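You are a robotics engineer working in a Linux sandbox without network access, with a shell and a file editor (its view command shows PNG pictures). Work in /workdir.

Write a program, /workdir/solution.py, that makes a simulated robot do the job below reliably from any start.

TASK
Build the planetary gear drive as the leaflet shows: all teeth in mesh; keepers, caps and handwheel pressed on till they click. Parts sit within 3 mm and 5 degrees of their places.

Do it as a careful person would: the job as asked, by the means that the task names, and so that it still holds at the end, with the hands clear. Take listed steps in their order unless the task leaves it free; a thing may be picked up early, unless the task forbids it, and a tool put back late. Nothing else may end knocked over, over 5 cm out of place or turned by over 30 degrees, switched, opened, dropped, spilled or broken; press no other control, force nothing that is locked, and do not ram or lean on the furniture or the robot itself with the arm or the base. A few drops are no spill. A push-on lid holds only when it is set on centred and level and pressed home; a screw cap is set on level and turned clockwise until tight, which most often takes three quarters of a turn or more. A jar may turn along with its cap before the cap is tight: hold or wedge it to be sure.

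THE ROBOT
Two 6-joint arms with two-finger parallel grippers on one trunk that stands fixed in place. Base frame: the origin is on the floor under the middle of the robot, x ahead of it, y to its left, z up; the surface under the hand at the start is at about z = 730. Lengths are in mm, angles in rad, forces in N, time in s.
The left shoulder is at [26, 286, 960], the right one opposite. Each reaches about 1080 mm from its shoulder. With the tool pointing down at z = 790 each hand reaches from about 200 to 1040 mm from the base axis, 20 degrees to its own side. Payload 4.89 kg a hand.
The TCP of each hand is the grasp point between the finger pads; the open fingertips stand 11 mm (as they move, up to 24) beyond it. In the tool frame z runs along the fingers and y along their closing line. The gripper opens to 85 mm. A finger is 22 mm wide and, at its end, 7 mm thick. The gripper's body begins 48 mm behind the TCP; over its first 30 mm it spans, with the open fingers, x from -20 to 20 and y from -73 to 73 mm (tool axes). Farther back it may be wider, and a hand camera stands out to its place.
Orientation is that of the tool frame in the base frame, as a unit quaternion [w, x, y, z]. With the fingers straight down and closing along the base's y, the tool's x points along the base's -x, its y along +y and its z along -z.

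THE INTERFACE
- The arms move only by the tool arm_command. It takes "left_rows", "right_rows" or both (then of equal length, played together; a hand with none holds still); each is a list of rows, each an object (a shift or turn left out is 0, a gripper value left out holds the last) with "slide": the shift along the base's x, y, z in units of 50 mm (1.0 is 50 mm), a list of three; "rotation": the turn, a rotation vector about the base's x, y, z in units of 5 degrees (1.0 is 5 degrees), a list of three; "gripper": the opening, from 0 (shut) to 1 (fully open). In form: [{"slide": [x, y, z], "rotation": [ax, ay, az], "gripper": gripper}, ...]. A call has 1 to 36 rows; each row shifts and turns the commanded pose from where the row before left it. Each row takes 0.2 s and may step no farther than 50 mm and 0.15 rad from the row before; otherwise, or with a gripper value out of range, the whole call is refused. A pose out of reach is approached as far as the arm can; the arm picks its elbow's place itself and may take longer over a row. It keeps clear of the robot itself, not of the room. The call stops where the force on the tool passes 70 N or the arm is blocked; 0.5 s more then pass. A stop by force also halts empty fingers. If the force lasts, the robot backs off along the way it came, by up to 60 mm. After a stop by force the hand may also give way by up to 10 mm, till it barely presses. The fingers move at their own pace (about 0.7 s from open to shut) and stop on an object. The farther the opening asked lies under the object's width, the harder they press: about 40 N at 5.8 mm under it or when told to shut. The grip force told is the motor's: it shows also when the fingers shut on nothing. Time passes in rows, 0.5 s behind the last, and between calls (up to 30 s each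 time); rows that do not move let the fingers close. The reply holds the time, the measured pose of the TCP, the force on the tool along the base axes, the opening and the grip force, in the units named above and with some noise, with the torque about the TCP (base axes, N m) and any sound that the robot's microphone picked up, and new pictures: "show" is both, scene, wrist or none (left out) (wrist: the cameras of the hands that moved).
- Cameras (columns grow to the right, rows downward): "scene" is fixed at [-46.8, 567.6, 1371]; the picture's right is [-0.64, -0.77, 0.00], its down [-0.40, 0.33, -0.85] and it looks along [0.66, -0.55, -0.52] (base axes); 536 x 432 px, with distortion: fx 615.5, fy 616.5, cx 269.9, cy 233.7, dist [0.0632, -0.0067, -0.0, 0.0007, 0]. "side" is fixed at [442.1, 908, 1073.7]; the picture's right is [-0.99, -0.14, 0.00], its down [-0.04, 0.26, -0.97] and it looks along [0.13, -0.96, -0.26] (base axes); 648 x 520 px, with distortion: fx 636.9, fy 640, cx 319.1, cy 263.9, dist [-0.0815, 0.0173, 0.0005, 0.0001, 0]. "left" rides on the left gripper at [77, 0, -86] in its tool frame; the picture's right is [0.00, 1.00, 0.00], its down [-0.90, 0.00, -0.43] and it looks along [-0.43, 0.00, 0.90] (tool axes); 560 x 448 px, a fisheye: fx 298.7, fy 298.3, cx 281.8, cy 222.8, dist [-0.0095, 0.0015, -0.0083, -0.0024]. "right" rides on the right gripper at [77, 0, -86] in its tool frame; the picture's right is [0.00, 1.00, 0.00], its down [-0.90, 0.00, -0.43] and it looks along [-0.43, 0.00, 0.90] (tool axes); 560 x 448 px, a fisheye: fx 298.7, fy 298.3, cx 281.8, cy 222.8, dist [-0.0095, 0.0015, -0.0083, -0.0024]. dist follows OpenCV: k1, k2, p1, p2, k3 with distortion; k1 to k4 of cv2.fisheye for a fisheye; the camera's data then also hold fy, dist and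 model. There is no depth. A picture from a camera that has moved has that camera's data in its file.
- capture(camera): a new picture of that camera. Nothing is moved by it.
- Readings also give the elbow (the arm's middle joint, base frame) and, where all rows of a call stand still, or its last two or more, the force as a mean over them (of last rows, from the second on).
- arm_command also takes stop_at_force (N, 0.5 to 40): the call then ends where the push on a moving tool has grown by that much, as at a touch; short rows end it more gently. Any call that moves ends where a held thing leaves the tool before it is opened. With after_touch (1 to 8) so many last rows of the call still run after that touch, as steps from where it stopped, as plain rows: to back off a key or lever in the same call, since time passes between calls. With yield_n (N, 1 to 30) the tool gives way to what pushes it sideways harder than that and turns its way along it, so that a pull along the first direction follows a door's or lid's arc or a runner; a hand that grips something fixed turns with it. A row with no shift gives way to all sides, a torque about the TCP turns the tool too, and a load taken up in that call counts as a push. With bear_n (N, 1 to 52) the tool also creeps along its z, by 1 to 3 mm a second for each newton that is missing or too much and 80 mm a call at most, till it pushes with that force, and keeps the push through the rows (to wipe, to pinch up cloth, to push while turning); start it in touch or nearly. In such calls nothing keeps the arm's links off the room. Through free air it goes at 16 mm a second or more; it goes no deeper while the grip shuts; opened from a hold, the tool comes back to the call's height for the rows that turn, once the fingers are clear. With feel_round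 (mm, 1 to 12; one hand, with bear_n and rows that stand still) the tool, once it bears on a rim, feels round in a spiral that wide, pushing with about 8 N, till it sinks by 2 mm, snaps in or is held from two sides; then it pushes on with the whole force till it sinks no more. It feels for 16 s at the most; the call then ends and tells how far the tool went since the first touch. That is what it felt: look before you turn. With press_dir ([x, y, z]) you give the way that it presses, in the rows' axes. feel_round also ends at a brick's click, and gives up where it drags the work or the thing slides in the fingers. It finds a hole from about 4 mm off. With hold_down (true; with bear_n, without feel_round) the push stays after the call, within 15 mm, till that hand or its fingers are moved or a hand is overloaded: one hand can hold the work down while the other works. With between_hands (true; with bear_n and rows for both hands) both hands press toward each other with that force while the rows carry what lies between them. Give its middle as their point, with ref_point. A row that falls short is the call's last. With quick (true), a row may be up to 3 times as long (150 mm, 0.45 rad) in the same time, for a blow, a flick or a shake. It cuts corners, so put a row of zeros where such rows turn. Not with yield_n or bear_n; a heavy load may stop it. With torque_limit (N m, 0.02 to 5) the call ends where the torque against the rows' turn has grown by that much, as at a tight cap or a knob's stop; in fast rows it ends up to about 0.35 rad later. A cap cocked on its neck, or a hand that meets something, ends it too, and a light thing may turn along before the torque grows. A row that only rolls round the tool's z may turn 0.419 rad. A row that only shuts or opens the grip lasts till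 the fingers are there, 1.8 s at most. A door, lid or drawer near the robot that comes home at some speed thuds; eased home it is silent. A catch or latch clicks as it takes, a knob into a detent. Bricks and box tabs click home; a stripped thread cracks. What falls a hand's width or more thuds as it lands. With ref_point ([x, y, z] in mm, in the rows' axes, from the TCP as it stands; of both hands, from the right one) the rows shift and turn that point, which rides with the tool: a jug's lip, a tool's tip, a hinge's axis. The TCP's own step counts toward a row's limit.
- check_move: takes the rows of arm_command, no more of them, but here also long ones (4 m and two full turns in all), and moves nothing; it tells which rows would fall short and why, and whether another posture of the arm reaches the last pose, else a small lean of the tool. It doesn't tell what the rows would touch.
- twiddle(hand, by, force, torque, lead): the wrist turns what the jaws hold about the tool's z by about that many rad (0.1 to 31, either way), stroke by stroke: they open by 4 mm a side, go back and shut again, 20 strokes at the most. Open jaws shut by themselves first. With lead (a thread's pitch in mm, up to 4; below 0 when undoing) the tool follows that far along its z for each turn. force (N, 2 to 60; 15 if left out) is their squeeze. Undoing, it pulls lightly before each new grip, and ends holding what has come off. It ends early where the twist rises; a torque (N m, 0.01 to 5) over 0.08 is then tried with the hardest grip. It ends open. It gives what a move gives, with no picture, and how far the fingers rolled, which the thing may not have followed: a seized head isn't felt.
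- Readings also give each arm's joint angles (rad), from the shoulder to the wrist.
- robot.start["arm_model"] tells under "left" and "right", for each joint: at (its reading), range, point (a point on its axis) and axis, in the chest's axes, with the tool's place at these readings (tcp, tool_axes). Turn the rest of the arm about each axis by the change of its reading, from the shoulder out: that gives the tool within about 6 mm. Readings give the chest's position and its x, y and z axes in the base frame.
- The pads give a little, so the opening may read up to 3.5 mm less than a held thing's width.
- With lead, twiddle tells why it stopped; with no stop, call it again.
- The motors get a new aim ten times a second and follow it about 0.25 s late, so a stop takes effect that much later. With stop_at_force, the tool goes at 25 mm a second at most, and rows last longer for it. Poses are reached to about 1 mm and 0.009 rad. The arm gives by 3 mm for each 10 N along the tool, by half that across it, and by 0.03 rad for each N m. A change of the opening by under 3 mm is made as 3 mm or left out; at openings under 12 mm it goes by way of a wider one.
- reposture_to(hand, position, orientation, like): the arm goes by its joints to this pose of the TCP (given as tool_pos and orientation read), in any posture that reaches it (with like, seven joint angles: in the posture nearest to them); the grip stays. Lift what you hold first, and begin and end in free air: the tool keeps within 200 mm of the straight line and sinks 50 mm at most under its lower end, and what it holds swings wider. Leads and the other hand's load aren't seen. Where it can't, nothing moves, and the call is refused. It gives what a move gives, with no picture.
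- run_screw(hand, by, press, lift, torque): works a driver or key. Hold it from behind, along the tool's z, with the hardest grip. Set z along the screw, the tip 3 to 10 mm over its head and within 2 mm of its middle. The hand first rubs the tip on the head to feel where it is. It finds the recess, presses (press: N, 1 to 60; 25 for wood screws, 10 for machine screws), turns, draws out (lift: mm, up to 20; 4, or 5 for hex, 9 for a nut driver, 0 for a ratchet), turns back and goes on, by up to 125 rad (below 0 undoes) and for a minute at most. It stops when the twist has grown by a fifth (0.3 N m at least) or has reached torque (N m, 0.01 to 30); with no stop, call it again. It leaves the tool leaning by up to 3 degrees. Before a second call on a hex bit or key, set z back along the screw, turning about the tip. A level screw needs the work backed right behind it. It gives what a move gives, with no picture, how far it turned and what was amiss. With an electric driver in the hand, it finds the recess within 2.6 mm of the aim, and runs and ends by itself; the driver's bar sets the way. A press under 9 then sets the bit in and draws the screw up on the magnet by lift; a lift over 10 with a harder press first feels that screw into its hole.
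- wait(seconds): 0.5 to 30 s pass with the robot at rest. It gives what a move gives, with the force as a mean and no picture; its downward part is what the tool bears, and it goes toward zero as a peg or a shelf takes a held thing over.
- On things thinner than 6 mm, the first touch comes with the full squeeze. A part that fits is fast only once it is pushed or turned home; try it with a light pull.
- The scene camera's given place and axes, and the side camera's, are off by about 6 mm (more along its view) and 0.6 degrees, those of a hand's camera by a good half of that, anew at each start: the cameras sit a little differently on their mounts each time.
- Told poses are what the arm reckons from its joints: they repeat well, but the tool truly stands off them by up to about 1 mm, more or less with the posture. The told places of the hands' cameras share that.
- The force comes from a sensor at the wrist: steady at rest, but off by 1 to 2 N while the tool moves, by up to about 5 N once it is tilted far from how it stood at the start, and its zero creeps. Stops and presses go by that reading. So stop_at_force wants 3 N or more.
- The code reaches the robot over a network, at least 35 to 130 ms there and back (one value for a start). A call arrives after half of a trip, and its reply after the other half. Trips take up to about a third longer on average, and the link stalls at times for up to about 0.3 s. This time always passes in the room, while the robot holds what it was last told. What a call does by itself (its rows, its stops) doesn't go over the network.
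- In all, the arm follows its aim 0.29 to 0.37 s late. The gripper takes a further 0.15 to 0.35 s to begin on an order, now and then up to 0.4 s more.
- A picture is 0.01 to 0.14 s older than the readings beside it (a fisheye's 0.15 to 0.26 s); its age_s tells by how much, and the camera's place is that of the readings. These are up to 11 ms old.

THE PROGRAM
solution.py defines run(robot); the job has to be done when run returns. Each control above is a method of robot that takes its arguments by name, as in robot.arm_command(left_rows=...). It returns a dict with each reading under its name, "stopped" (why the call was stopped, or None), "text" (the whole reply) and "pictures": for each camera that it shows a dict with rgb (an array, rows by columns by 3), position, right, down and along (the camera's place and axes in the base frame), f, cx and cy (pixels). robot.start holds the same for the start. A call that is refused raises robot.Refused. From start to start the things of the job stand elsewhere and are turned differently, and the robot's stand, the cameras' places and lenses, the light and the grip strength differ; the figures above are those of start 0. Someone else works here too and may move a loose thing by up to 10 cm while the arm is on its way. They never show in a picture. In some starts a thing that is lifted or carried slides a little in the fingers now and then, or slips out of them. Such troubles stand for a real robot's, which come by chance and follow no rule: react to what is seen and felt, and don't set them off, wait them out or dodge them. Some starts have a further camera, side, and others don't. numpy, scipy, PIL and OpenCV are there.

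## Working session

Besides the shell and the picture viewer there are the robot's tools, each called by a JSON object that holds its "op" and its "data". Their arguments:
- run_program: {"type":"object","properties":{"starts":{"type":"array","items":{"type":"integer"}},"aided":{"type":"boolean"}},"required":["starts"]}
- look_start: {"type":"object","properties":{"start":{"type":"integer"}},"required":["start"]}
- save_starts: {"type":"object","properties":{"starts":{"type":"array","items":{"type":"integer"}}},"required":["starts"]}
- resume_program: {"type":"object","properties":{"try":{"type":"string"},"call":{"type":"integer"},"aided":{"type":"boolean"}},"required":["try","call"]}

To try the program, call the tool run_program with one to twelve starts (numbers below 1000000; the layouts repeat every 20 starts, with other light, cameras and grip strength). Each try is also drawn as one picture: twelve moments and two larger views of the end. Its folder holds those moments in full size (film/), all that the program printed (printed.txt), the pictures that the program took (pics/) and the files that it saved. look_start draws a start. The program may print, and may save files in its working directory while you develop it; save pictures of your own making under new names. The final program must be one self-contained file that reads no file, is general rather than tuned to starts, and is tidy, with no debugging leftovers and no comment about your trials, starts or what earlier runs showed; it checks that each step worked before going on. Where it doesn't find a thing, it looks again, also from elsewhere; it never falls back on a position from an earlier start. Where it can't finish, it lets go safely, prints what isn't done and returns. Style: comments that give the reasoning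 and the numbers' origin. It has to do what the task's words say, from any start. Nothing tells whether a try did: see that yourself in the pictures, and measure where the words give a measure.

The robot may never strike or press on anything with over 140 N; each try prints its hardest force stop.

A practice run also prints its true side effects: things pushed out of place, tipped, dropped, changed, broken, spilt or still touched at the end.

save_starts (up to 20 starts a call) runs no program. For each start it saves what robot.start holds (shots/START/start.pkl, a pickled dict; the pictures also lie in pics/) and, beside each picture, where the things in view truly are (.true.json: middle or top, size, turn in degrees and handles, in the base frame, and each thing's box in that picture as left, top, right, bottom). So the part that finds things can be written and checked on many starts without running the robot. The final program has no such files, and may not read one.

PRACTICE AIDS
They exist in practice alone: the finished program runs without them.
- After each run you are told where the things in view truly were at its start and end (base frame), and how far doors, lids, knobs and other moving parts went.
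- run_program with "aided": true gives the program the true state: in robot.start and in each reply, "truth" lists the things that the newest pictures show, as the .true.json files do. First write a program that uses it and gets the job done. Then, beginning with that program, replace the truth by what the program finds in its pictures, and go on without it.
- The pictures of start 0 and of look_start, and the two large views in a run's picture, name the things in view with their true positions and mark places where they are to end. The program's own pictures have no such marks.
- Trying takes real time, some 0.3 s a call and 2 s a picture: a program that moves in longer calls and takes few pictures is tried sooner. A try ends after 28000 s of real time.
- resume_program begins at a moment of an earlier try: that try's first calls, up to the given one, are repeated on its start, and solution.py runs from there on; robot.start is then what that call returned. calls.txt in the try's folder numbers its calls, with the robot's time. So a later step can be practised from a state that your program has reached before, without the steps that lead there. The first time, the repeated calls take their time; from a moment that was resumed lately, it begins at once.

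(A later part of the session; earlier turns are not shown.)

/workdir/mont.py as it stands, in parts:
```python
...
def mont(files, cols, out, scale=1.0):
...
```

```bash
cd /workdir && cat src/d_find.py src/e_hand.py build.py devhooks.py t_survey.py
```

```text
# ---------------------------------------------------------------------------------------------
# Finding loose parts
# ---------------------------------------------------------------------------------------------

def off_plate(points, plate):
    """How far points lie outside the plate's rectangle (below 0 inside)."""
    return (np.abs(((points - plate[:3]) @ turn(plate[3]))[..., :2]) - PLATE_HALF).max(-1)


def along_sight(view, point, z):
    """Where the line of sight through a point meets the height z."""
    return view.at + (point - view.at) * (z - view.at[2]) / (point[2] - view.at[2])


class Ground:
    """A picture as a map of the table, its colours taken against the wood nearby.

    That takes out the lamp's glare, the shadows and the camera's colour cast.
    """
    STEP = 1.5

    def __init__(self, view, plate):
        self.view, self.plate = view, plate
        height = view.at[2] - TABLE
        middle = view.at + 0.3 * height * np.r_[-view.tool_axes[:2, 0], 0]
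        self.points, rgb, self.shown = view.from_above(middle, 0.9 * height, TABLE + 12, self.STEP)
        self.on_plate = off_plate(self.points, plate) < 5
        colour = tint(rgb)
        woody = self.shown & ~self.on_plate & (colour[..., 0] - colour[..., 1] > 0.25)
        usual = np.median(rgb[woody], axis=0) if woody.any() else np.array([180.0, 145, 100])
        # A window of 80 mm is wider than any part's face, so its median is wood.
        wood = cv2.medianBlur(np.where(woody[..., None], rgb, usual).astype(np.uint8), 53).astype(np.float32)
        red, blue, light = np.moveaxis(tint(cv2.GaussianBlur(rgb, (0, 0), 0.6)) - tint(wood), -1, 0)
        # The ramps begin below the least that each part showed in glare, and end near its usual value.
        grey = ramp(blue - red, 0.12, 0.25) * ramp(red, -0.55, -0.35) * ramp(blue, 0.7, 0.5) * ramp(red, 0.15, 0.05)
        warm = ramp(-blue, 0.1, 0.3)
        self.likeness = {
            'bearing': grey,
            'keeper': grey * ramp(light, -0.1, 0.1),
            'carrier': grey * ramp(light, -0.7, -0.4),
            'planet': warm * ramp(red + 0.08 * blue, -0.02, 0.04),
            'sun': ramp(-blue, 0.25, 0.5) * ramp(red + 0.08 * blue, 0.04, -0.02),
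            'ring': ramp(blue, 0.45, 0.7) * ramp(red, -0.3, -0.1),
            'cap': ramp(-red, 0.3, 0.5) * ramp(blue, -0.05, 0.1) * ramp(blue, 0.8, 0.55),
            'wheel': ramp(red, 0.25, 0.45) * ramp(blue, -0.1, 0.05),
        }
        self.wood = ramp(np.hypot(red, blue), 0.22, 0.14) * ramp(light, -1.3, -1.0)

    def stencils(self, kind):
        """For each yaw worth trying: where the part's colour is, and the band round it where it isn't."""
        g = np.arange(-(RADIUS[kind] + 12) // self.STEP, (RADIUS[kind] + 12) // self.STEP + 1.5) * self.STEP
        g = g - g.mean()
        x, y = np.meshgrid(g, g, indexing='ij')
        r = np.hypot(x, y)
        if kind == 'carrier':
            for yaw in np.arange(0, 120, 8) * DEG:
                side = np.abs(r * np.sin(wrap(np.arctan2(y, x) - yaw, PERIOD[kind])))
                yield yaw, (side < 6) & (r > 10) & (r < 47), (side > 12) & (side < 22) & (r < 55)
        else:
            hole, rim = {'bearing': (5, 10), 'planet': (13, 20), 'sun': (0, 15), 'ring': (66, 74)}.get(kind, (0, RADIUS[kind] - 1))
            band = (r > RADIUS[kind] + 3) & (r < RADIUS[kind] + 11)
            yield 0.0, (r >= hole) & (r < rim), band | ((r < hole - 11) & (r > hole - 21))

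    def blobs(self, kind, least=0.45):
        """Places where a patch of the part's colour and size lies on the table or the plate."""
        like = self.likeness[kind] * self.shown
        floor = np.where(self.shown, np.maximum(self.wood, self.on_plate), 0.5).astype(np.float32)
        score, yaws = np.zeros(like.shape), np.zeros(like.shape)
        for yaw, face, band in self.stencils(kind):
            seen = np.maximum(mean_under(self.shown.astype(np.float32), face), 0.6)
            # Prints on the leaflet have no wood round them.
            match = (mean_under(like, face) / seen - mean_under(like, band)) * ramp(mean_under(floor, band), 0.2, 0.45)
            yaws[match > score] = yaw
            score = np.maximum(score, match)
        found = []
        while score.max() > least and len(found) < 12:
            k = np.unravel_index(score.argmax(), score.shape)
            top = along_sight(self.view, self.points[k], TABLE + (12 if kind == 'sun' else HEIGHT[kind]))
            found.append((np.array([top[0], top[1], TABLE, yaws[k]]), float(score[k])))
            score[np.linalg.norm(self.points - self.points[k], axis=-1) < 1.5 * RADIUS[kind]] = 0
        return found


# ---------------------------------------------------------------------------------------------
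# The arms
# ---------------------------------------------------------------------------------------------

class Trouble(Exception):
    """A step did not go as planned. The hand is made free and the step is begun again."""


def tool_axes(yaw, lean=0.0):
    """The tool's axes: fingers down, leaned about the closing line (tips away from the camera), then turned."""
    return turn(yaw) @ Rotation.from_rotvec([0, -lean, 0]).as_matrix() @ TOOL_DOWN


class Hand:
    """One arm. Rows are relative to the commanded pose, which no reading tells, so it is tracked here."""

    def __init__(self, robot, side):
        self.robot, self.side = robot, side
        self.sign = 1 if side == 'left' else -1
        self.reply = robot.start
        self.lift = 0.0             # told height minus true height over the table, found by touch
        self.mount = np.zeros(6)
        self.edge_bias = 0.0
        self.plate = None           # the plate's pose as this arm reckons it
        self.pos, self.axes = self.reading()
        self.yaw, self.lean = float(np.arctan2(-self.axes[0, 1], self.axes[1, 1])), 0.0
        self.asked = self.width()

    def reading(self):
        w, x, y, z = self.reply[self.side + '_orientation']
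        return np.array(self.reply[self.side + '_tool_pos']) - [0, 0, self.lift], Rotation.from_quat([x, y, z, w]).as_matrix()

    def width(self):
        return float(self.reply[self.side + '_gripper_width'])

    def force(self):
        return np.array(self.reply[self.side + '_ft_force'], float)

    def send(self, rows, **options):
        self.reply = self.robot.arm_command(**{self.side + '_rows': rows}, **options)
        note(self, rows, options)  #DEV

    def follow(self, share):
        """Draws the tracked pose toward the reading, which scatters by 0.3 mm about the commanded one."""
        pos, axes = self.reading()
        self.pos = self.pos + share * (pos - self.pos)
        off = Rotation.from_matrix(axes @ self.axes.T).as_rotvec()
        self.axes = Rotation.from_rotvec(share * off).as_matrix() @ self.axes
        if share == 1:
            self.yaw += wrap(np.arctan2(-axes[0, 1], axes[1, 1]) - self.yaw)
            self.lean = float(np.arctan2(axes[:, 2] @ heading(self.yaw), -axes[2, 2]))

    def move(self, pos=None, yaw=None, lean=None, opening=None, step=40.0, rest=1, **options):
        """Goes straight to a pose. Returns False if the call was stopped or fell short."""
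        pos = self.pos if pos is None else np.array(pos, float)
        yaw = self.yaw if yaw is None else yaw
        lean = self.lean if lean is None else lean
        count = int(max(1, np.ceil(np.linalg.norm(pos - self.pos) / step),
                        np.ceil(np.hypot(yaw - self.yaw, lean - self.lean) / 0.13)))
        rows, axes = [], self.axes
        for k in np.arange(1, count + 1) / count:
            following = tool_axes(self.yaw + k * (yaw - self.yaw), self.lean + k * (lean - self.lean))
            rotation = Rotation.from_matrix(following @ axes.T).as_rotvec() / (5 * DEG)
            rows.append({'slide': ((pos - self.pos) / count / 50).tolist(), 'rotation': rotation.tolist()})
            axes = following
        if opening is not None:
            self.asked = opening
            rows[0]['gripper'] = float(np.clip(opening / 85, 0, 1))
        rows += [{'slide': [0, 0, 0]}] * rest       # lets the arm, which follows 0.35 s late, come to rest
        for first in range(0, len(rows), 36):
            self.send(rows[first:first + 36], **options)
            if self.reply['stopped']:
                break
        short = np.linalg.norm(self.reading()[0] - pos) > 4 or 'out of reach' in self.reply['text']
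        if self.reply['stopped'] or short:
            self.follow(1)
            return False
        self.pos, self.axes, self.yaw, self.lean = pos, axes, yaw, lean
        self.follow(0.3)
        return True

    def go(self, pos=None, **options):
        """A move through free air, which has to arrive."""
        if not self.move(pos, **options):
            raise Trouble('the %s arm did not arrive: %s' % (self.side, self.reply['stopped'] or 'out of reach'))

    def at_height(self, z):
        return np.r_[self.pos[:2], z]

    def grip(self, opening):
        """A row that only works the fingers lasts till they are there. Returns the opening reached."""
        self.asked = opening
        self.send([{'gripper': float(np.clip(opening / 85, 0, 1))}])
        return self.width()

    def view_of(self, picture):
        picture = dict(picture, position=np.array(picture['position']) - [0, 0, self.lift])
        return View(picture, self.width(), self.mount)

    def look(self):
        # The picture is up to 0.26 s older than its pose, so the arm has to have stood still that long.
        self.send([{'slide': [0, 0, 0]}], show='wrist')
        keep(self, self.reply['pictures'][self.side])  #DEV
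        return self.view_of(self.reply['pictures'][self.side])

    def plate_in(self, view):
        """The plate's pose by this picture; where little of its edge shows, the calibrated pose prevails."""
        edges = plate_edges(view, self.plate, 3)
        spread = np.array([0.4, 0.4, 0.3, 0.003])

        def errors(change):
            return np.r_[0.3 * (edge_errors(view, self.plate + change * spread, edges) + self.edge_bias), 0.15 * change]

        return self.plate + spread * least_squares(errors, np.zeros(4), loss='cauchy', f_scale=0.1).x

    def calibrate(self, views, plate):
        """Finds the camera's true seat on the hand, and the plate, from pictures of the plate's edges."""
        def unpack(x):
            for view in views:
                view.set_mount(x[:6] * [1, 1, 1, 0.01, 0.01, 0.01])
            return np.array([x[6], x[7], plate[2], 0.01 * x[8]])

        def errors(x):
            pose = unpack(x)
            # The last terms hold the mount near its told place and the blur's edge shift near zero.
            return np.concatenate([edge_errors(v, pose, e) + x[9] for v, e in zip(views, edges)] + [0.05 * x[:6], x[9:]])

        x = np.r_[np.zeros(6), plate[:2], 100 * plate[3], 0]
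        for reach in (20, 10, 5, 3, 2):
            pose = unpack(x)
            edges = [plate_edges(view, pose, reach) for view in views]
            x = least_squares(errors, x, loss='cauchy', f_scale=reach / 6).x
        misfit = np.abs(errors(x))
        print('cal', self.side, x.round(2), len(misfit), np.median(misfit).round(2), self.lift)  #DEV
        if len(misfit) < 60 * len(views) or np.median(misfit) > 0.5:
            raise Trouble("the plate's edges don't fit the pictures")
        self.plate, self.mount, self.edge_bias = unpack(x), x[:6] * [1, 1, 1, 0.01, 0.01, 0.01], x[9]


import glob,sys
final='final' in sys.argv
extra=[a for a in sys.argv[1:] if a.endswith('.py')]
out=''
for f in sorted(glob.glob('/workdir/src/*.py')):
    out+=open(f).read()
    if f.endswith('a_head.py') and not final: out+=open('/workdir/devhooks.py').read()
for f in extra: out+='\n'+open(f).read()
if final: out=''.join(l for l in out.splitlines(True) if '#DEV' not in l).rstrip()+'\n'
compile(out,'solution.py','exec')
open('/workdir/solution.py','w').write(out)
import pickle as _pk, re as _re, atexit as _ae
np.set_printoptions(precision=2, suppress=True, linewidth=200)
_KEPT = []; _TR = open('trace.txt', 'w'); _N = [0]; TAG = ['']
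def keep(hand, pic):
    _KEPT.append(1)
    with open('views.pkl', 'ab') as f:
        _pk.dump(dict(n=len(_KEPT) - 1, call=_N[0], side=hand.side, tag=TAG[0], pic=dict(pic, rgb=cv2.imencode('.png', pic['rgb'])[1]), width=hand.width(), mount=hand.mount, lift=hand.lift, plate=hand.plate, truth=hand.reply.get('truth')), f)
    _TR.write('   view %d\n' % (len(_KEPT) - 1))
def note(hand, rows, options):
    _N[0] += 1; r = hand.reply; s = hand.side
    extra = [l for l in r['text'].split('\n') if not _re.match(r'(t:|left_|right_|chest|left joints allow|right joints allow)', l)]
    _TR.write('%d t%.0f %s n%d %s pos%s yaw%.0f F%s M%s w%.1f g%.0f %s\n' % (_N[0], r['t'], s[0], len(rows), {k: v for k, v in options.items() if k != 'show'} or '', hand.reading()[0], np.degrees(hand.yaw), r[s + '_ft_force'], r[s + '_moment'], hand.width(), r[s + '_grip_force'], ' | '.join(extra)))
    _TR.flush()
def log(*a):
    _TR.write('# ' + ' '.join(str(np.round(x, 2)) if isinstance(x, (float, np.ndarray, np.floating)) else str(x) for x in a) + '\n'); _TR.flush()
def run(robot):
    hands=[Hand(robot,s) for s in('left','right')]
    plate=find_plate(hands[0].view_of(robot.start['pictures']['left']))
    for h in hands:
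        h.go(put([-55,-55,200],plate),yaw=0,opening=30)
        h.go(put([-55,-55,tip_reach(30)+14],plate))
        h.move(h.pos-[0,0,25],step=2,stop_at_force=4)
        h.lift=h.reading()[0][2]-tip_reach(h.width())-plate[2]; h.follow(1)
        h.go(h.pos+[0,0,80]); h.grip(85)
        V=[]; TAG[0]='cal'
        for x,y,z,yaw in((-60,0,160,0),(-60,-70,180,0),(0,-65,180,90),(-60,70,180,0),(0,65,180,-90),(-60,0,250,0),(50,0,250,0)):
            h.go(put([x,y,z],plate)-tool_axes(yaw*DEG)@CAMERA_AT,yaw=yaw*DEG); V.append(h.look())
        h.calibrate(V,plate)
        print([(h.plate_in(v)-h.plate)*[1,1,1,100] for v in V])
        TAG[0]='survey'
        ys=(60,280) if h.sign>0 else (-160,-380)
        for x,y in((60,0),(-110,0),(-270,0),(-270,1),(-110,1),(60,1)):
            h.go(put([x,ys[y],292],plate)-tool_axes(0)@CAMERA_AT); h.look()
        h.go([420,h.sign*420,1000])
```

```bash
cd /workdir && cat t_det.py dev.py mont.py; ls runs runs/007_start2 | head -50; ls v | head -80
```

```text
from dev import *
from collections import defaultdict
TP=defaultdict(list); FP=defaultdict(list); miss=defaultdict(int); t0=time.time(); nv=0
for run in sys.argv[1:]:
    s=int(run.split('start')[1]); T=truth(s); cnt=np.zeros(len(T))
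    for v in views(run,'survey')[:12]:
        plate=v.info['plate']; G=Ground(v,plate); nv+=1
        for kind in OUTLINE:
            for p,c in G.blobs(kind):
                q,e=fit_part(v,kind,p,3,8*DEG if kind=='carrier' else None)
                d=[apart(q,t[1]) if t[0]==kind else 999 for t in T]; k=np.argmin(d)
                if d[k]<(15 if kind=='carrier' else 5): TP[kind].append((c,e,d[k])); cnt[k]+=1
                else:
                    d=[apart(q,t[1]) for t in T]; k=np.argmin(d)
                    FP[kind].append((round(c,2),round(e,2),T[k][0] if d[k]<40 else (q-plate)[:2].round().tolist()))
    print(s,cnt.astype(int))
print((time.time()-t0)/nv)
for k in OUTLINE:
    a=np.array(TP[k]); print(k,len(a),'c',np.percentile(a[:,0],[0,10,50]),'e',np.percentile(a[:,1],[0,10,50]),'d',np.percentile(a[:,2],[50,100]))
    print('    FP',len(FP[k]),sorted(FP[k],key=lambda t:-t[0]*t[1])[:7])
import glob,json,pickle,sys,time
for f in sorted(glob.glob('/workdir/src/*.py')): exec(compile(open(f).read(),f,'exec'))
from mont import mont
from cam import load
np.set_printoptions(precision=2,suppress=True,linewidth=220)
def truth(s):
    seen={}
    for f in glob.glob(f'/workdir/shots/{s%20}/pics/*.true.json'):
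        for t in json.load(open(f))['things']: seen[(t['name'],tuple(t['centre']))]=t
    N={'ball bearing':'bearing','planet gear':'planet','sun gear':'sun','ring gear':'ring','planet carrier':'carrier','pin cap':'cap','ribbed handwheel':'wheel','ring keeper':'keeper'}
    return [(N[t['name']],np.array(t['centre']),t['yaw']) for t in seen.values()]
def views(run,tag=None):
    out=[]
    with open(f'/workdir/runs/{run}/views.pkl','rb') as f:
        while True:
            try: d=pickle.load(f)
            except EOFError: break
            d['pic']['rgb']=cv2.imdecode(d['pic']['rgb'],1)
            p=dict(d['pic'],position=np.array(d['pic']['position'])-[0,0,d['lift']])
            v=View(p,d['width'],d['mount']); v.info=d
            if tag is None or d['tag']==tag: out.append(v)
    return out
import sys, cv2, numpy as np
def mont(files, cols, out, scale=1.0):
    ims=[cv2.imread(f) if isinstance(f,str) else f for f in files]
    h=max(i.shape[0] for i in ims); w=max(i.shape[1] for i in ims)
    rows=(len(ims)+cols-1)//cols
    M=np.zeros((rows*h,cols*w,3),np.uint8)
    for k,i in enumerate(ims):
        M[(k//cols)*h:(k//cols)*h+i.shape[0],(k%cols)*w:(k%cols)*w+i.shape[1]]=i
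    if scale!=1: M=cv2.resize(M,None,fx=scale,fy=scale,interpolation=cv2.INTER_CUBIC if scale>1 else cv2.INTER_AREA)
    cv2.imwrite(out,M)
if __name__=='__main__':
    mont(sys.argv[4:],int(sys.argv[2]),sys.argv[1],float(sys.argv[3]))
runs:
002_start0
003_start0
004_start0
005_start0
006_start0
007_start10
007_start15
007_start2
007_start6
007_start8

runs/007_start2:
calls.txt
film
film.png
pics
printed.txt
solution.py
trace.txt
views.pkl
a.png
b.png
```

```bash
cd /workdir && cat runs/007_start2/trace.txt | cut -c1-220; cat runs/007_start2/printed.txt | head -40; ls start0 start0/pics pics
```

```text
1 t3 l n8  pos[560.5 -43.8 938. ] yaw-0 F[0.3, 0.5, -0.1] M[-0.05, 0.05, 0.0] w30.4 g0 
2 t5 l n6  pos[560.5 -43.2 775.8] yaw0 F[0.4, -0.8, 1.1] M[0.15, 0.05, 0.01] w30.4 g0 
3 t7 l n14 {'stop_at_force': 4} pos[560.4 -43.5 761.5] yaw0 F[-0.3, -0.7, 0.9] M[0.11, -0.01, 0.03] w30.4 g0 stopped in row 10 (left hand): the force on the tool changed by as much as was asked; the commanded pose now li
4 t8 l n3  pos[561.   -43.7  841.39] yaw0 F[0.1, 0.2, -0.3] M[-0.01, 0.01, -0.01] w30.4 g0 
5 t10 l n1  pos[560.9  -43.7  841.29] yaw0 F[-0.5, 0.3, -0.4] M[-0.04, -0.07, -0.01] w85.2 g0 
6 t12 l n4  pos[633.    12.9  811.99] yaw0 F[0.0, -1.1, 0.5] M[0.16, -0.02, 0.0] w85.2 g0 
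7 t12 l n1  pos[633.    12.7  812.09] yaw0 F[-0.1, -1.3, 0.6] M[0.18, -0.02, 0.0] w85.2 g0 
   view 0
8 t14 l n3  pos[633.1  -57.9  831.99] yaw0 F[0.4, -0.3, 0.5] M[0.05, 0.06, -0.01] w85.2 g0 
9 t14 l n1  pos[633.1  -58.1  831.99] yaw0 F[0.0, 0.1, 0.5] M[-0.01, 0.0, -0.01] w85.2 g0 
   view 1
10 t18 l n14  pos[615.7   23.7  831.99] yaw0 F[-0.1, -0.2, 0.7] M[0.04, -0.02, 0.0] w85.2 g0 
11 t19 l n1  pos[615.8   23.7  831.99] yaw90 F[-0.4, -0.4, 0.6] M[0.06, -0.06, 0.0] w85.2 g0 
   view 2
12 t22 l n14  pos[633.1   82.2  831.99] yaw90 F[0.1, -0.7, -0.4] M[0.1, 0.0, 0.0] w85.2 g0 
13 t23 l n1  pos[633.1   82.2  831.89] yaw0 F[-0.6, -1.0, -0.1] M[0.15, -0.09, 0.0] w85.2 g0 
   view 3
14 t27 l n14  pos[615.9    0.7  832.09] yaw0 F[0.0, 0.5, 0.9] M[-0.06, 0.01, 0.0] w85.2 g0 
15 t28 l n1  pos[616.     0.8  832.19] yaw-90 F[-0.2, 0.2, 1.4] M[-0.03, -0.01, 0.01] w85.2 g0 
   view 4
16 t31 l n14  pos[632.9   12.1  902.29] yaw-90 F[-0.4, -0.2, 0.9] M[0.03, -0.07, 0.0] w85.2 g0 
17 t32 l n1  pos[632.8   12.1  902.19] yaw0 F[-0.4, 0.1, 0.3] M[0.0, -0.07, 0.0] w85.2 g0 
   view 5
18 t33 l n4  pos[743.1   12.1  902.19] yaw0 F[0.3, -0.1, 0.0] M[0.02, 0.04, -0.02] w85.2 g0 
19 t34 l n1  pos[743.    12.1  902.19] yaw0 F[0.2, -0.3, 0.2] M[0.06, 0.03, -0.02] w85.2 g0 
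   view 6
20 t36 l n3  pos[753.1   72.3  944.59] yaw0 F[0.2, -0.8, -0.1] M[0.13, 0.01, 0.0] w85.2 g0 
21 t37 l n1  pos[753.    72.1  944.49] yaw0 F[0.2, -0.4, 0.0] M[0.07, 0.01, 0.0] w85.2 g0 
   view 7
22 t39 l n6  pos[582.8   72.7  943.99] yaw0 F[0.1, -0.4, -0.1] M[0.07, 0.02, 0.02] w85.2 g0 
23 t40 l n1  pos[583.1   72.7  943.89] yaw0 F[0.1, -0.5, -0.1] M[0.09, 0.01, 0.01] w85.2 g0 
   view 8
24 t42 l n6  pos[423.    71.8  944.39] yaw0 F[0.4, -0.1, 0.2] M[0.04, 0.05, 0.0] w85.2 g0 
25 t42 l n1  pos[423.1   71.8  944.29] yaw0 F[0.5, -0.7, 0.4] M[0.12, 0.07, 0.0] w85.2 g0 
   view 9
26 t44 l n7  pos[423.1  291.4  944.19] yaw0 F[0.4, -0.7, -0.6] M[0.12, 0.04, 0.0] w85.2 g0 
27 t45 l n1  pos[423.2  291.3  944.29] yaw0 F[0.2, -0.8, -0.5] M[0.12, 0.01, 0.01] w85.2 g0 
   view 10
28 t47 l n5  pos[583.2  291.8  943.79] yaw0 F[-0.4, 0.0, -0.3] M[0.0, -0.04, 0.01] w85.2 g0 
29 t48 l n1  pos[583.1  291.8  943.79] yaw0 F[-0.3, 0.3, 0.1] M[-0.03, -0.04, 0.01] w85.2 g0 
   view 11
30 t50 l n6  pos[752.7  291.8  943.99] yaw0 F[0.2, 0.2, 0.0] M[-0.02, 0.03, 0.01] w85.2 g0 
31 t50 l n1  pos[752.6  291.8  944.09] yaw0 F[0.0, -0.3, 0.0] M[0.05, -0.01, 0.01] w85.2 g0 
   view 12
32 t53 l n11  pos[ 420.1   419.3  1000.09] yaw0 F[1.0, -0.5, 0.2] M[0.1, 0.13, 0.0] w85.2 g0 
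33 t56 r n10  pos[560.3 -42.8 938.2] yaw0 F[0.2, -0.9, -0.2] M[0.13, 0.03, 0.0] w29.9 g0 
34 t58 r n6  pos[560.6 -43.3 775.3] yaw0 F[0.2, -0.7, 0.0] M[0.09, 0.03, 0.02] w29.9 g0 
35 t60 r n14 {'stop_at_force': 4} pos[560.7 -43.1 761.5] yaw0 F[0.4, -0.3, 1.3] M[0.04, 0.08, 0.02] w29.9 g0 stopped in row 10 (right hand): the force on the tool changed by as much as was asked; the commanded pose now l
36 t62 r n3  pos[560.3  -43.5  841.54] yaw0 F[0.4, -0.1, -0.9] M[0.02, 0.05, -0.01] w29.9 g0 
37 t63 r n1  pos[560.3  -43.4  841.64] yaw0 F[0.5, -0.1, -0.8] M[0.02, 0.08, -0.01] w85.2 g0 
38 t65 r n4  pos[632.3   11.7  812.14] yaw0 F[0.1, -0.7, -0.1] M[0.13, 0.02, 0.01] w85.2 g0 
39 t66 r n1  pos[632.3   11.7  811.94] yaw0 F[0.0, -0.8, -0.2] M[0.11, 0.01, 0.02] w85.2 g0 
   view 13
40 t67 r n3  pos[632.7  -59.1  831.64] yaw0 F[0.6, -0.2, -0.3] M[0.02, 0.08, 0.0] w85.2 g0 
41 t68 r n1  pos[632.6  -58.4  831.64] yaw0 F[0.5, -0.2, -0.1] M[0.02, 0.09, -0.01] w85.2 g0 
   view 14
42 t71 r n14  pos[615.6   22.9  832.04] yaw0 F[0.3, -0.7, -0.1] M[0.1, 0.04, 0.0] w85.2 g0 
43 t72 r n1  pos[615.7   22.9  832.04] yaw90 F[0.2, -0.7, -0.2] M[0.11, 0.02, 0.0] w85.2 g0 
   view 15
44 t76 r n14  pos[632.7   82.   832.04] yaw90 F[0.4, -0.9, -0.1] M[0.13, 0.05, 0.0] w85.2 g0 
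45 t76 r n1  pos[632.7   81.9  832.04] yaw0 F[0.5, -0.9, -0.4] M[0.13, 0.08, 0.01] w85.2 g0 
   view 16
46 t80 r n14  pos[616.1    0.1  832.04] yaw0 F[0.4, 0.0, -0.2] M[0.04, 0.08, 0.02] w85.2 g0 
47 t81 r n1  pos[616.     0.2  831.94] yaw-90 F[0.6, 0.1, 0.0] M[0.01, 0.1, 0.01] w85.2 g0 
   view 17
48 t84 r n14  pos[632.8   12.2  902.34] yaw-90 F[0.4, -0.4, -0.2] M[0.06, 0.04, -0.01] w85.2 g0 
49 t85 r n1  pos[632.8   12.1  902.34] yaw0 F[0.3, -0.7, -0.3] M[0.1, 0.05, -0.02] w85.2 g0 
   view 18
50 t87 r n4  pos[743.    11.6  901.64] yaw0 F[0.4, -0.8, -0.3] M[0.12, 0.05, 0.01] w85.2 g0 
51 t88 r n1  pos[742.8   11.9  901.94] yaw0 F[0.4, -0.5, 0.0] M[0.09, 0.04, 0.01] w85.2 g0 
   view 19
52 t90 r n6  pos[ 752.7  -147.9   944.14] yaw0 F[0.3, -0.2, -0.7] M[0.05, 0.04, -0.01] w85.2 g0 
53 t91 r n1  pos[ 752.7  -148.1   944.14] yaw0 F[0.2, 0.0, -0.5] M[0.0, 0.02, 0.0] w85.2 g0 
   view 20
54 t93 r n6  pos[ 582.6  -148.2   943.64] yaw0 F[0.4, -0.3, -0.1] M[0.06, 0.05, -0.01] w85.2 g0 
55 t93 r n1  pos[ 582.8  -148.2   943.64] yaw0 F[0.8, -0.3, 0.2] M[0.05, 0.11, -0.01] w85.2 g0 
   view 21
56 t95 r n5  pos[ 422.8  -148.1   943.84] yaw0 F[0.4, -0.3, -0.2] M[0.08, 0.06, 0.01] w85.2 g0 
57 t96 r n1  pos[ 423.1  -148.1   943.84] yaw0 F[0.5, -0.2, -0.4] M[0.06, 0.07, 0.01] w85.2 g0 
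   view 22
58 t98 r n7  pos[ 422.6  -367.9   943.74] yaw0 F[-0.1, 0.0, -0.2] M[0.0, 0.0, 0.0] w85.2 g0 
59 t99 r n1  pos[ 422.7  -367.8   943.84] yaw0 F[-0.2, 0.0, -0.1] M[0.0, -0.03, 0.0] w85.2 g0 
   view 23
60 t101 r n6  pos[ 582.9  -368.    943.84] yaw0 F[-0.1, -0.8, 0.2] M[0.1, -0.02, -0.01] w85.2 g0 
61 t102 r n1  pos[ 582.7  -368.1   943.84] yaw0 F[-0.2, -0.5, 0.0] M[0.06, -0.04, -0.01] w85.2 g0 
   view 24
62 t104 r n6  pos[ 753.2  -368.3   943.74] yaw0 F[-0.3, -0.6, -0.3] M[0.08, -0.06, 0.01] w85.2 g0 
63 t104 r n1  pos[ 753.1  -368.3   944.04] yaw0 F[-0.3, -0.4, 0.0] M[0.04, -0.04, -0.01] w85.2 g0 
   view 25
64 t107 r n10  pos[ 419.5  -420.4   999.94] yaw0 F[0.6, -0.3, -0.1] M[0.05, 0.09, -0.02] w85.2 g0 
plate score 0.9870831
cal left [  2.35   6.44   0.33   0.48   0.29  -0.64 624.83  10.15  -0.12  -0.05] 1428 0.13 -0.09176470588238317
[array([-0.03,  0.23,  0.05, -0.06]), array([-0.02,  0.17, -0.18,  0.03]), array([ 0.11, -0.2 ,  0.02, -0.02]), array([0.04, 0.28, 0.1 , 0.03]), array([-0.13, -0.18,  0.19, -0.03]), array([-0.  , -0.08, -0.05, -0.04]), array([ 0.05,  0.05, -0.13,  0.1 ])]
cal right [  2.13   0.07  -3.72  -0.5   -0.52  -0.53 625.3   10.29   0.04  -0.02] 1424 0.12 -0.13882352941175213
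[array([-0.08,  0.13,  0.1 , -0.03]), array([ 0.11, -0.28,  0.24, -0.06]), array([ 0.01,  0.16, -0.11, -0.01]), array([-0.01,  0.15, -0.25,  0.08]), array([ 0.02,  0.01,  0.18, -0.03]), array([-0.01, -0.09, -0.19, -0.16]), array([ 0.04, -0.19, -0.18,  0.02])]
pics:

start0:
pics

start0/pics:
000_left.json
000_left.png
000_right.json
000_right.png
000_scene.json
000_scene.png
000_side.json
000_side.png
```

View /workdir/runs/007_start2/film.png

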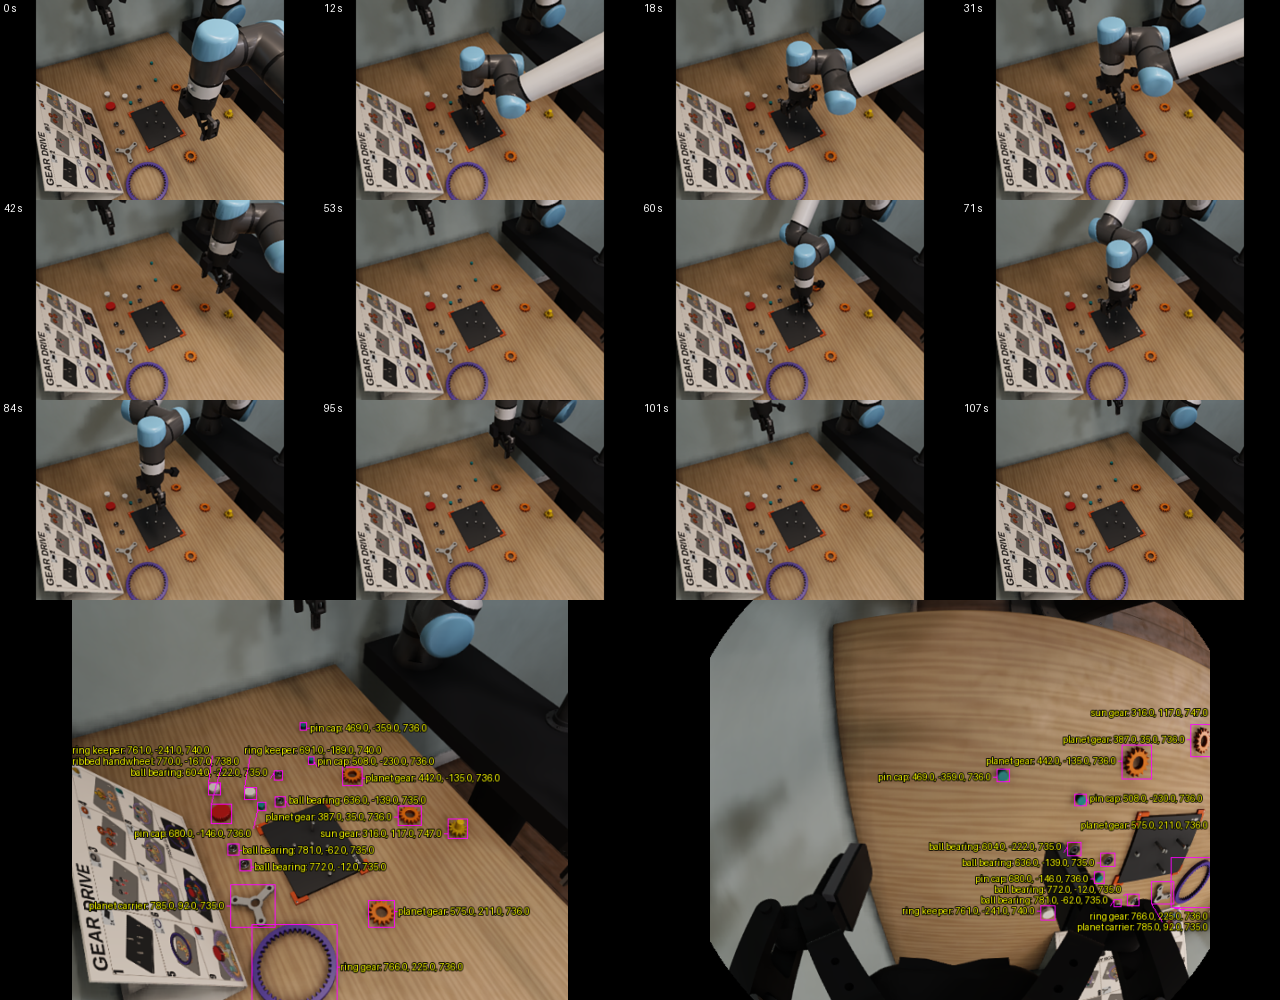

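```bash
cd /workdir && for r in 002 003 004 005 006; do echo $r; ls runs/${r}_start0 | tr '\n' ' '; echo; ls runs/${r}_start0/pics | grep png | wc -l; done; cat ld6.py; cat cam.py | head -40
```

```text
002
calls.txt film film.png pics printed.txt solution.py 
14
003
calls.txt film film.png pics printed.txt solution.py 
60
004
calls.txt film film.png log.pkl pics printed.txt solution.py 
36
005
calls.txt film film.png log.pkl pics printed.txt solution.py 
100
006
calls.txt film film.png log.pkl pics printed.txt solution.py 
104
import pickle,numpy as np,cv2
from cam import *
from mont import mont
from scipy.spatial.transform import Rotation as Rot
L=pickle.load(open('runs/006_start0/log.pkl','rb')); C=pickle.load(open('cal0.pkl','rb'))
def fix(p,c):
    R=Rc(p); R2=Rot.from_rotvec(c[3:6]/100).as_matrix()@R
    q=dict(p); q['position']=p['position']+R.T@c[:3]; q['right'],q['down'],q['along']=R2; return q
V={}
for h,t,r in L: V.setdefault((h,t),[]).append(fix(r['pictures'][h],C[h]))
def grid(im,half,res,step=5):
    im=np.ascontiguousarray(im[:,:,::-1]); n=im.shape[0]
    for k in np.arange(-(half//step)*step,half+.1,step):
        u=int(round((k+half)/res))
        for k2 in np.arange(-(half//step)*step,half+.1,step):
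            cv2.circle(im,(u,int(round((k2+half)/res))),1,(255,0,0) if k*k2 else (0,255,0),-1)
    return im
import json, numpy as np, cv2
def load(png):
    d=json.load(open(png[:-4]+'.json')); d['rgb']=cv2.imread(png)[:,:,::-1].copy()
    for k in('position','right','down','along','dist'): d[k]=np.array(d[k],float)
    return d
def Rc(p):
    U,_,Vt=np.linalg.svd(np.array([p['right'],p['down'],p['along']])); return U@Vt
def project(p,X):
    X=np.asarray(X,float); c=(X-p['position'])@Rc(p).T
    r=np.hypot(c[...,0],c[...,1])+1e-12; th=np.arctan2(r,c[...,2]); k=p['dist']; t2=th*th
    td=th*(1+t2*(k[0]+t2*(k[1]+t2*(k[2]+t2*k[3]))))
    return np.stack([p['cx']+p['f']*td*c[...,0]/r,p['cy']+p['fy']*td*c[...,1]/r],-1)
def ray(p,uv):
    uv=np.asarray(uv,float); x=(uv[...,0]-p['cx'])/p['f']; y=(uv[...,1]-p['cy'])/p['fy']
    td=np.hypot(x,y)+1e-12; th=td.copy(); k=p['dist']
    for _ in range(10):
        t2=th*th; th=td/(1+t2*(k[0]+t2*(k[1]+t2*(k[2]+t2*k[3]))))
    return np.stack([np.sin(th)*x/td,np.sin(th)*y/td,np.cos(th)],-1)@Rc(p)
def tri(obs):
    A=np.zeros((3,3)); b=np.zeros(3)
    for p,uv in obs:
        d=ray(p,uv); M=np.eye(3)-np.outer(d,d); A+=M; b+=M@p['position']
    return np.linalg.solve(A,b)
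def ortho(p,c,z,half,res):
    g=np.arange(-half,half+1e-6,res)
    X=np.stack(np.broadcast_arrays(c[0]-g[:,None],c[1]-g[None,:],z),-1)
    uv=project(p,X).astype(np.float32)
    return cv2.remap(p['rgb'],uv[...,0],uv[...,1],cv2.INTER_CUBIC)
def persp(p,target,half,n=400):
    a=np.array(target,float)-p['position']; D=np.linalg.norm(a); a/=D
    r=np.cross(a,[0,0,1.]); r/=np.linalg.norm(r); d=np.cross(a,r)
    g=np.linspace(-half,half,n)
    X=np.array(target)+g[None,:,None]*r+g[:,None,None]*d
    uv=project(p,X).astype(np.float32)
    return cv2.remap(p['rgb'],uv[...,0],uv[...,1],cv2.INTER_CUBIC)
```

View /workdir/start0/pics/000_scene.png

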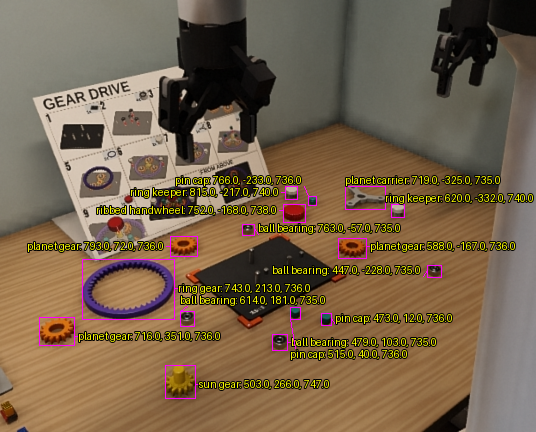

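```bash
cd /workdir && ls runs/002_start0/pics | grep png | tr '\n' ' '; python3 mont.py v/a.png 5 0.5 runs/002_start0/pics/*.png; python3 mont.py v/b.png 8 0.33 runs/003_start0/pics/*.png; ls runs/003_start0/pics | grep png | tr '\n' ' '
```

```text
000_left.png 000_right.png 000_scene.png 000_side.png 002_left.png 004_left.png 007_left.png 009_left.png 011_left.png 013_left.png 016_left.png 018_left.png 020_left.png 022_left.png 000_left.png 000_right.png 000_scene.png 000_side.png 003_left.png 007_left.png 010_left.png 014_left.png 017_left.png 021_left.png 024_left.png 028_left.png 031_left.png 035_left.png 038_left.png 042_left.png 046_left.png 049_left.png 053_left.png 056_left.png 060_left.png 063_left.png 067_left.png 070_left.png 074_left.png 077_left.png 081_left.png 084_left.png 088_left.png 091_left.png 095_left.png 098_left.png 102_left.png 105_left.png 109_left.png 112_left.png 116_left.png 119_left.png 123_left.png 126_left.png 130_left.png 133_left.png 137_left.png 140_left.png 144_right.png 147_right.png 151_right.png 154_right.png 157_right.png 161_right.png 164_right.png 168_right.png 171_right.png 174_right.png 178_right.png 181_right.png 184_right.png 188_right.png 191_right.png 194_right.png 
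```

View /workdir/v/a.png

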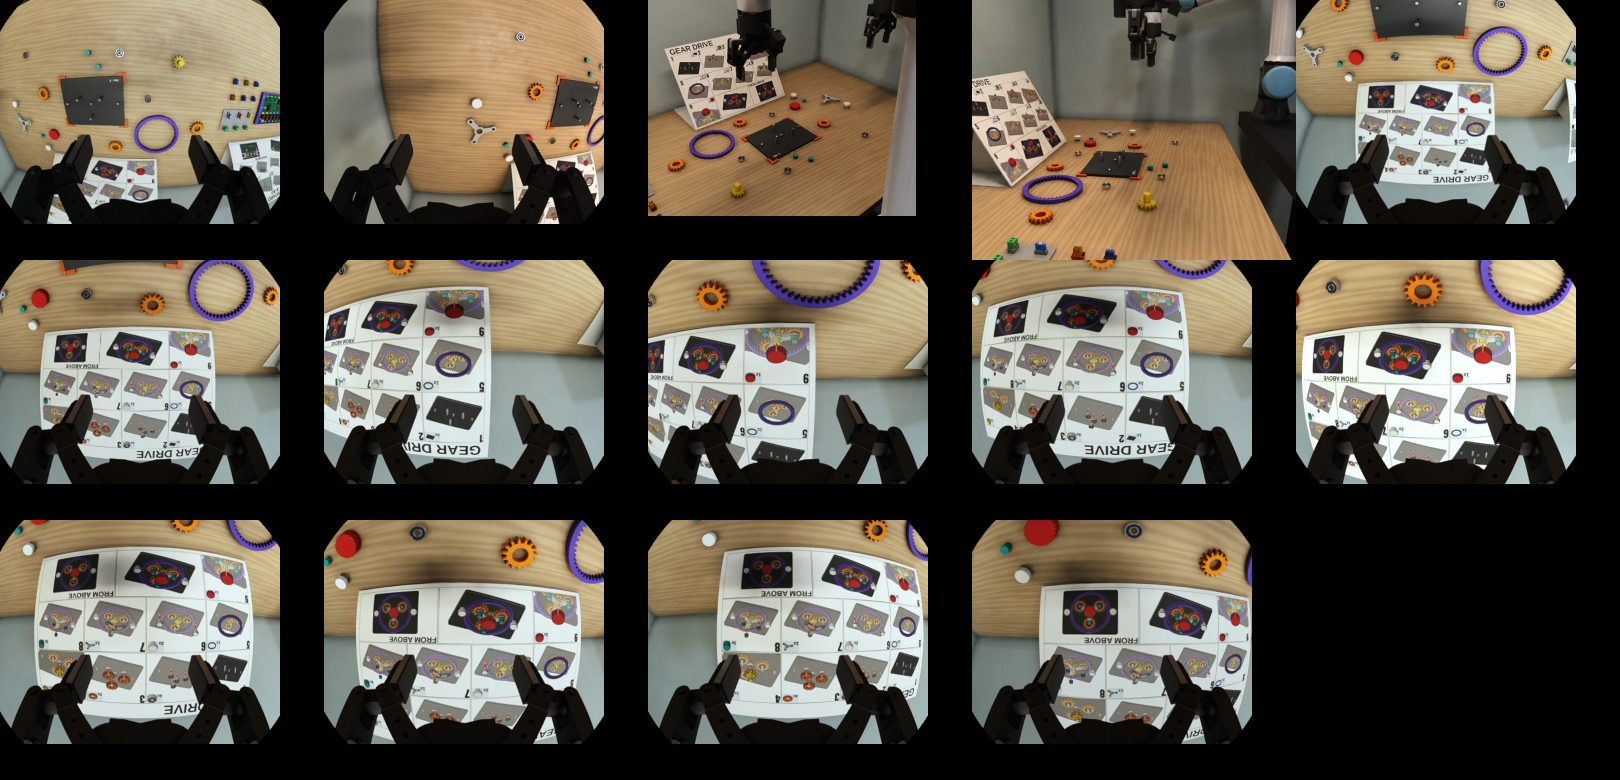

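View /workdir/v/b.png

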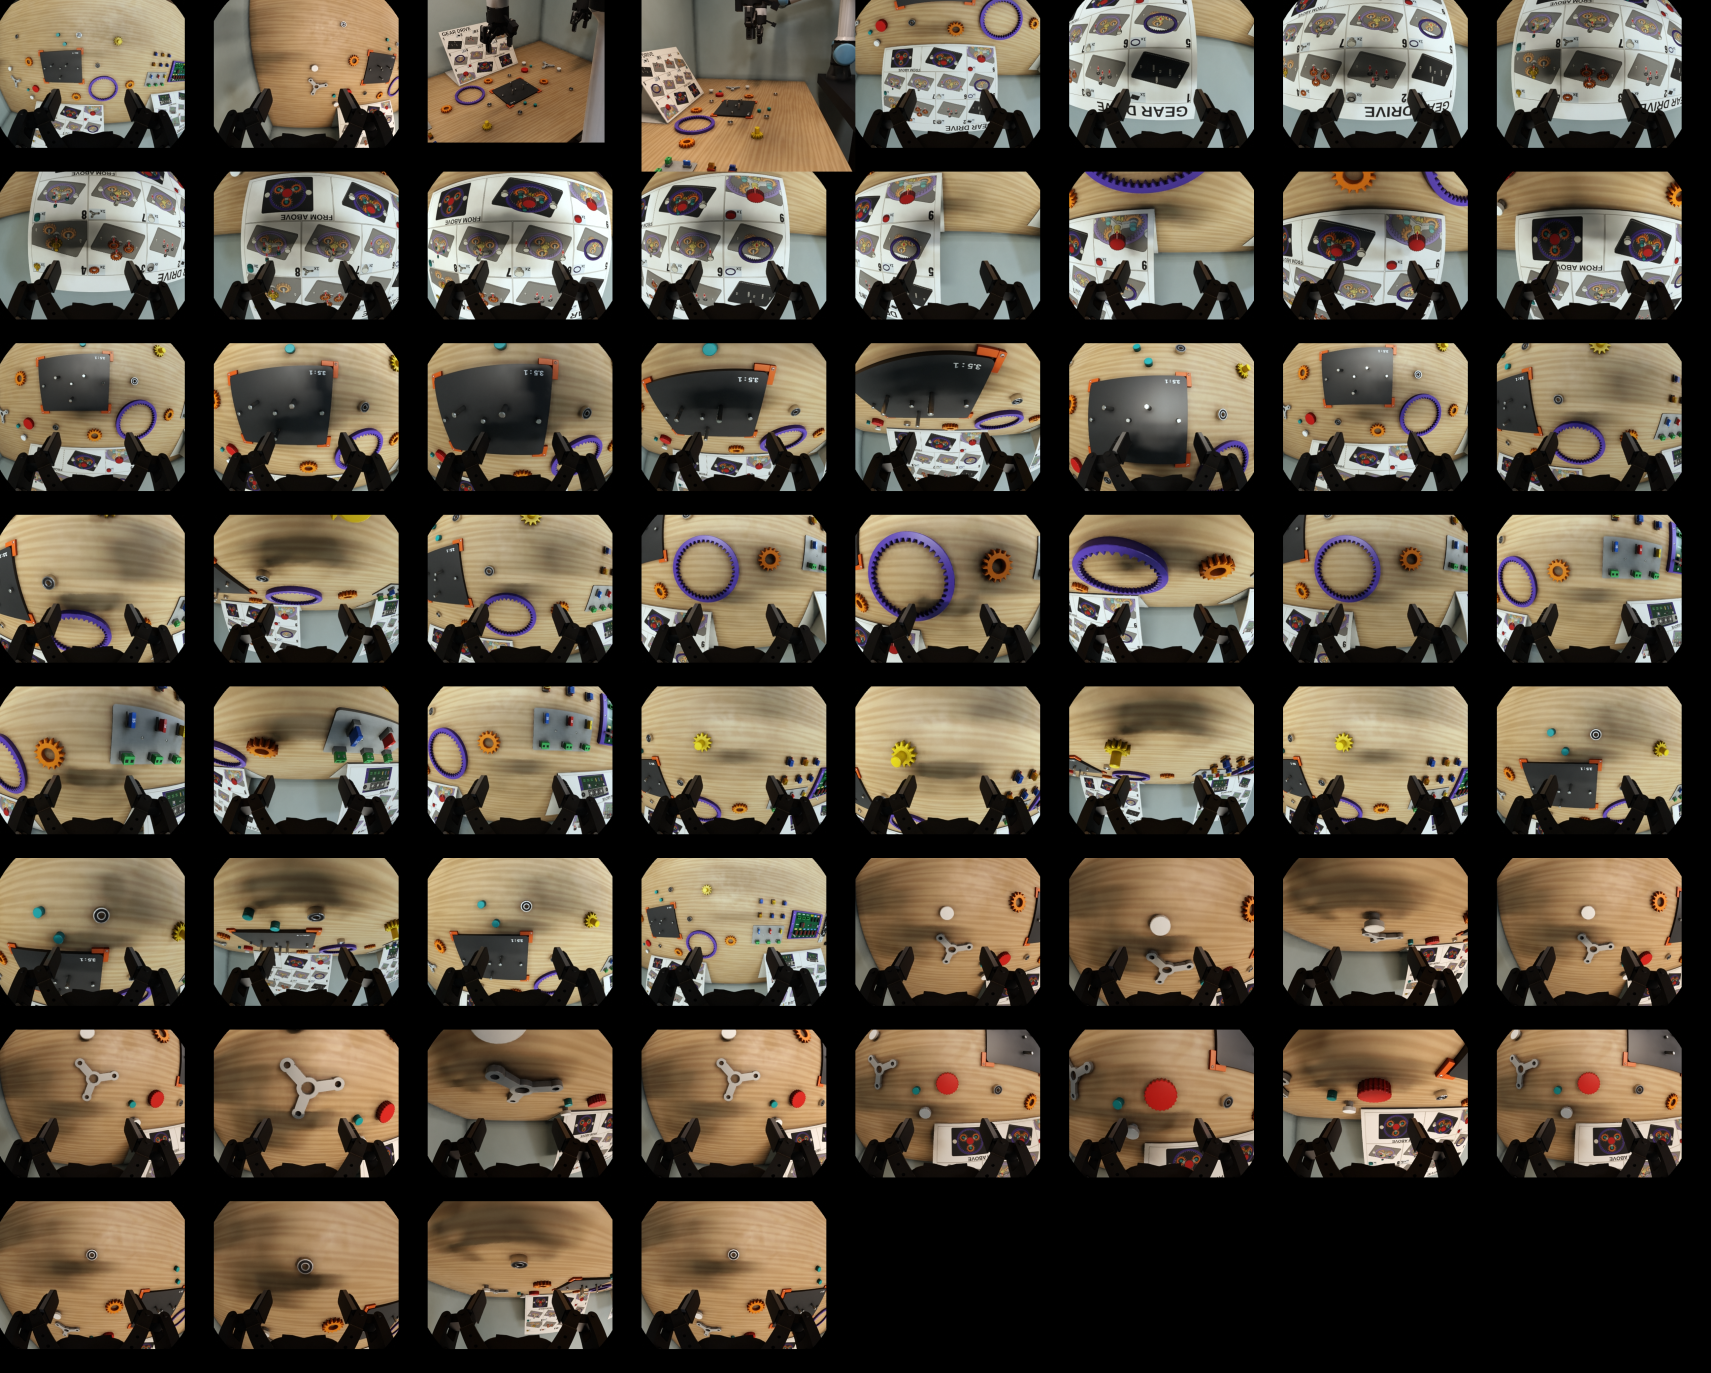

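```bash
cd /workdir && python3 -c "
import cv2
from mont import mont
fs=['runs/003_start0/pics/%s_left.png'%k for k in ('038','042')]
ims=[cv2.resize(cv2.rotate(cv2.imread(f),cv2.ROTATE_180)[130:400,60:500],None,fx=1.8,fy=1.8,interpolation=cv2.INTER_CUBIC) for f in fs]
mont(ims,2,'v/a.png')"
```

```text
(no output)
```

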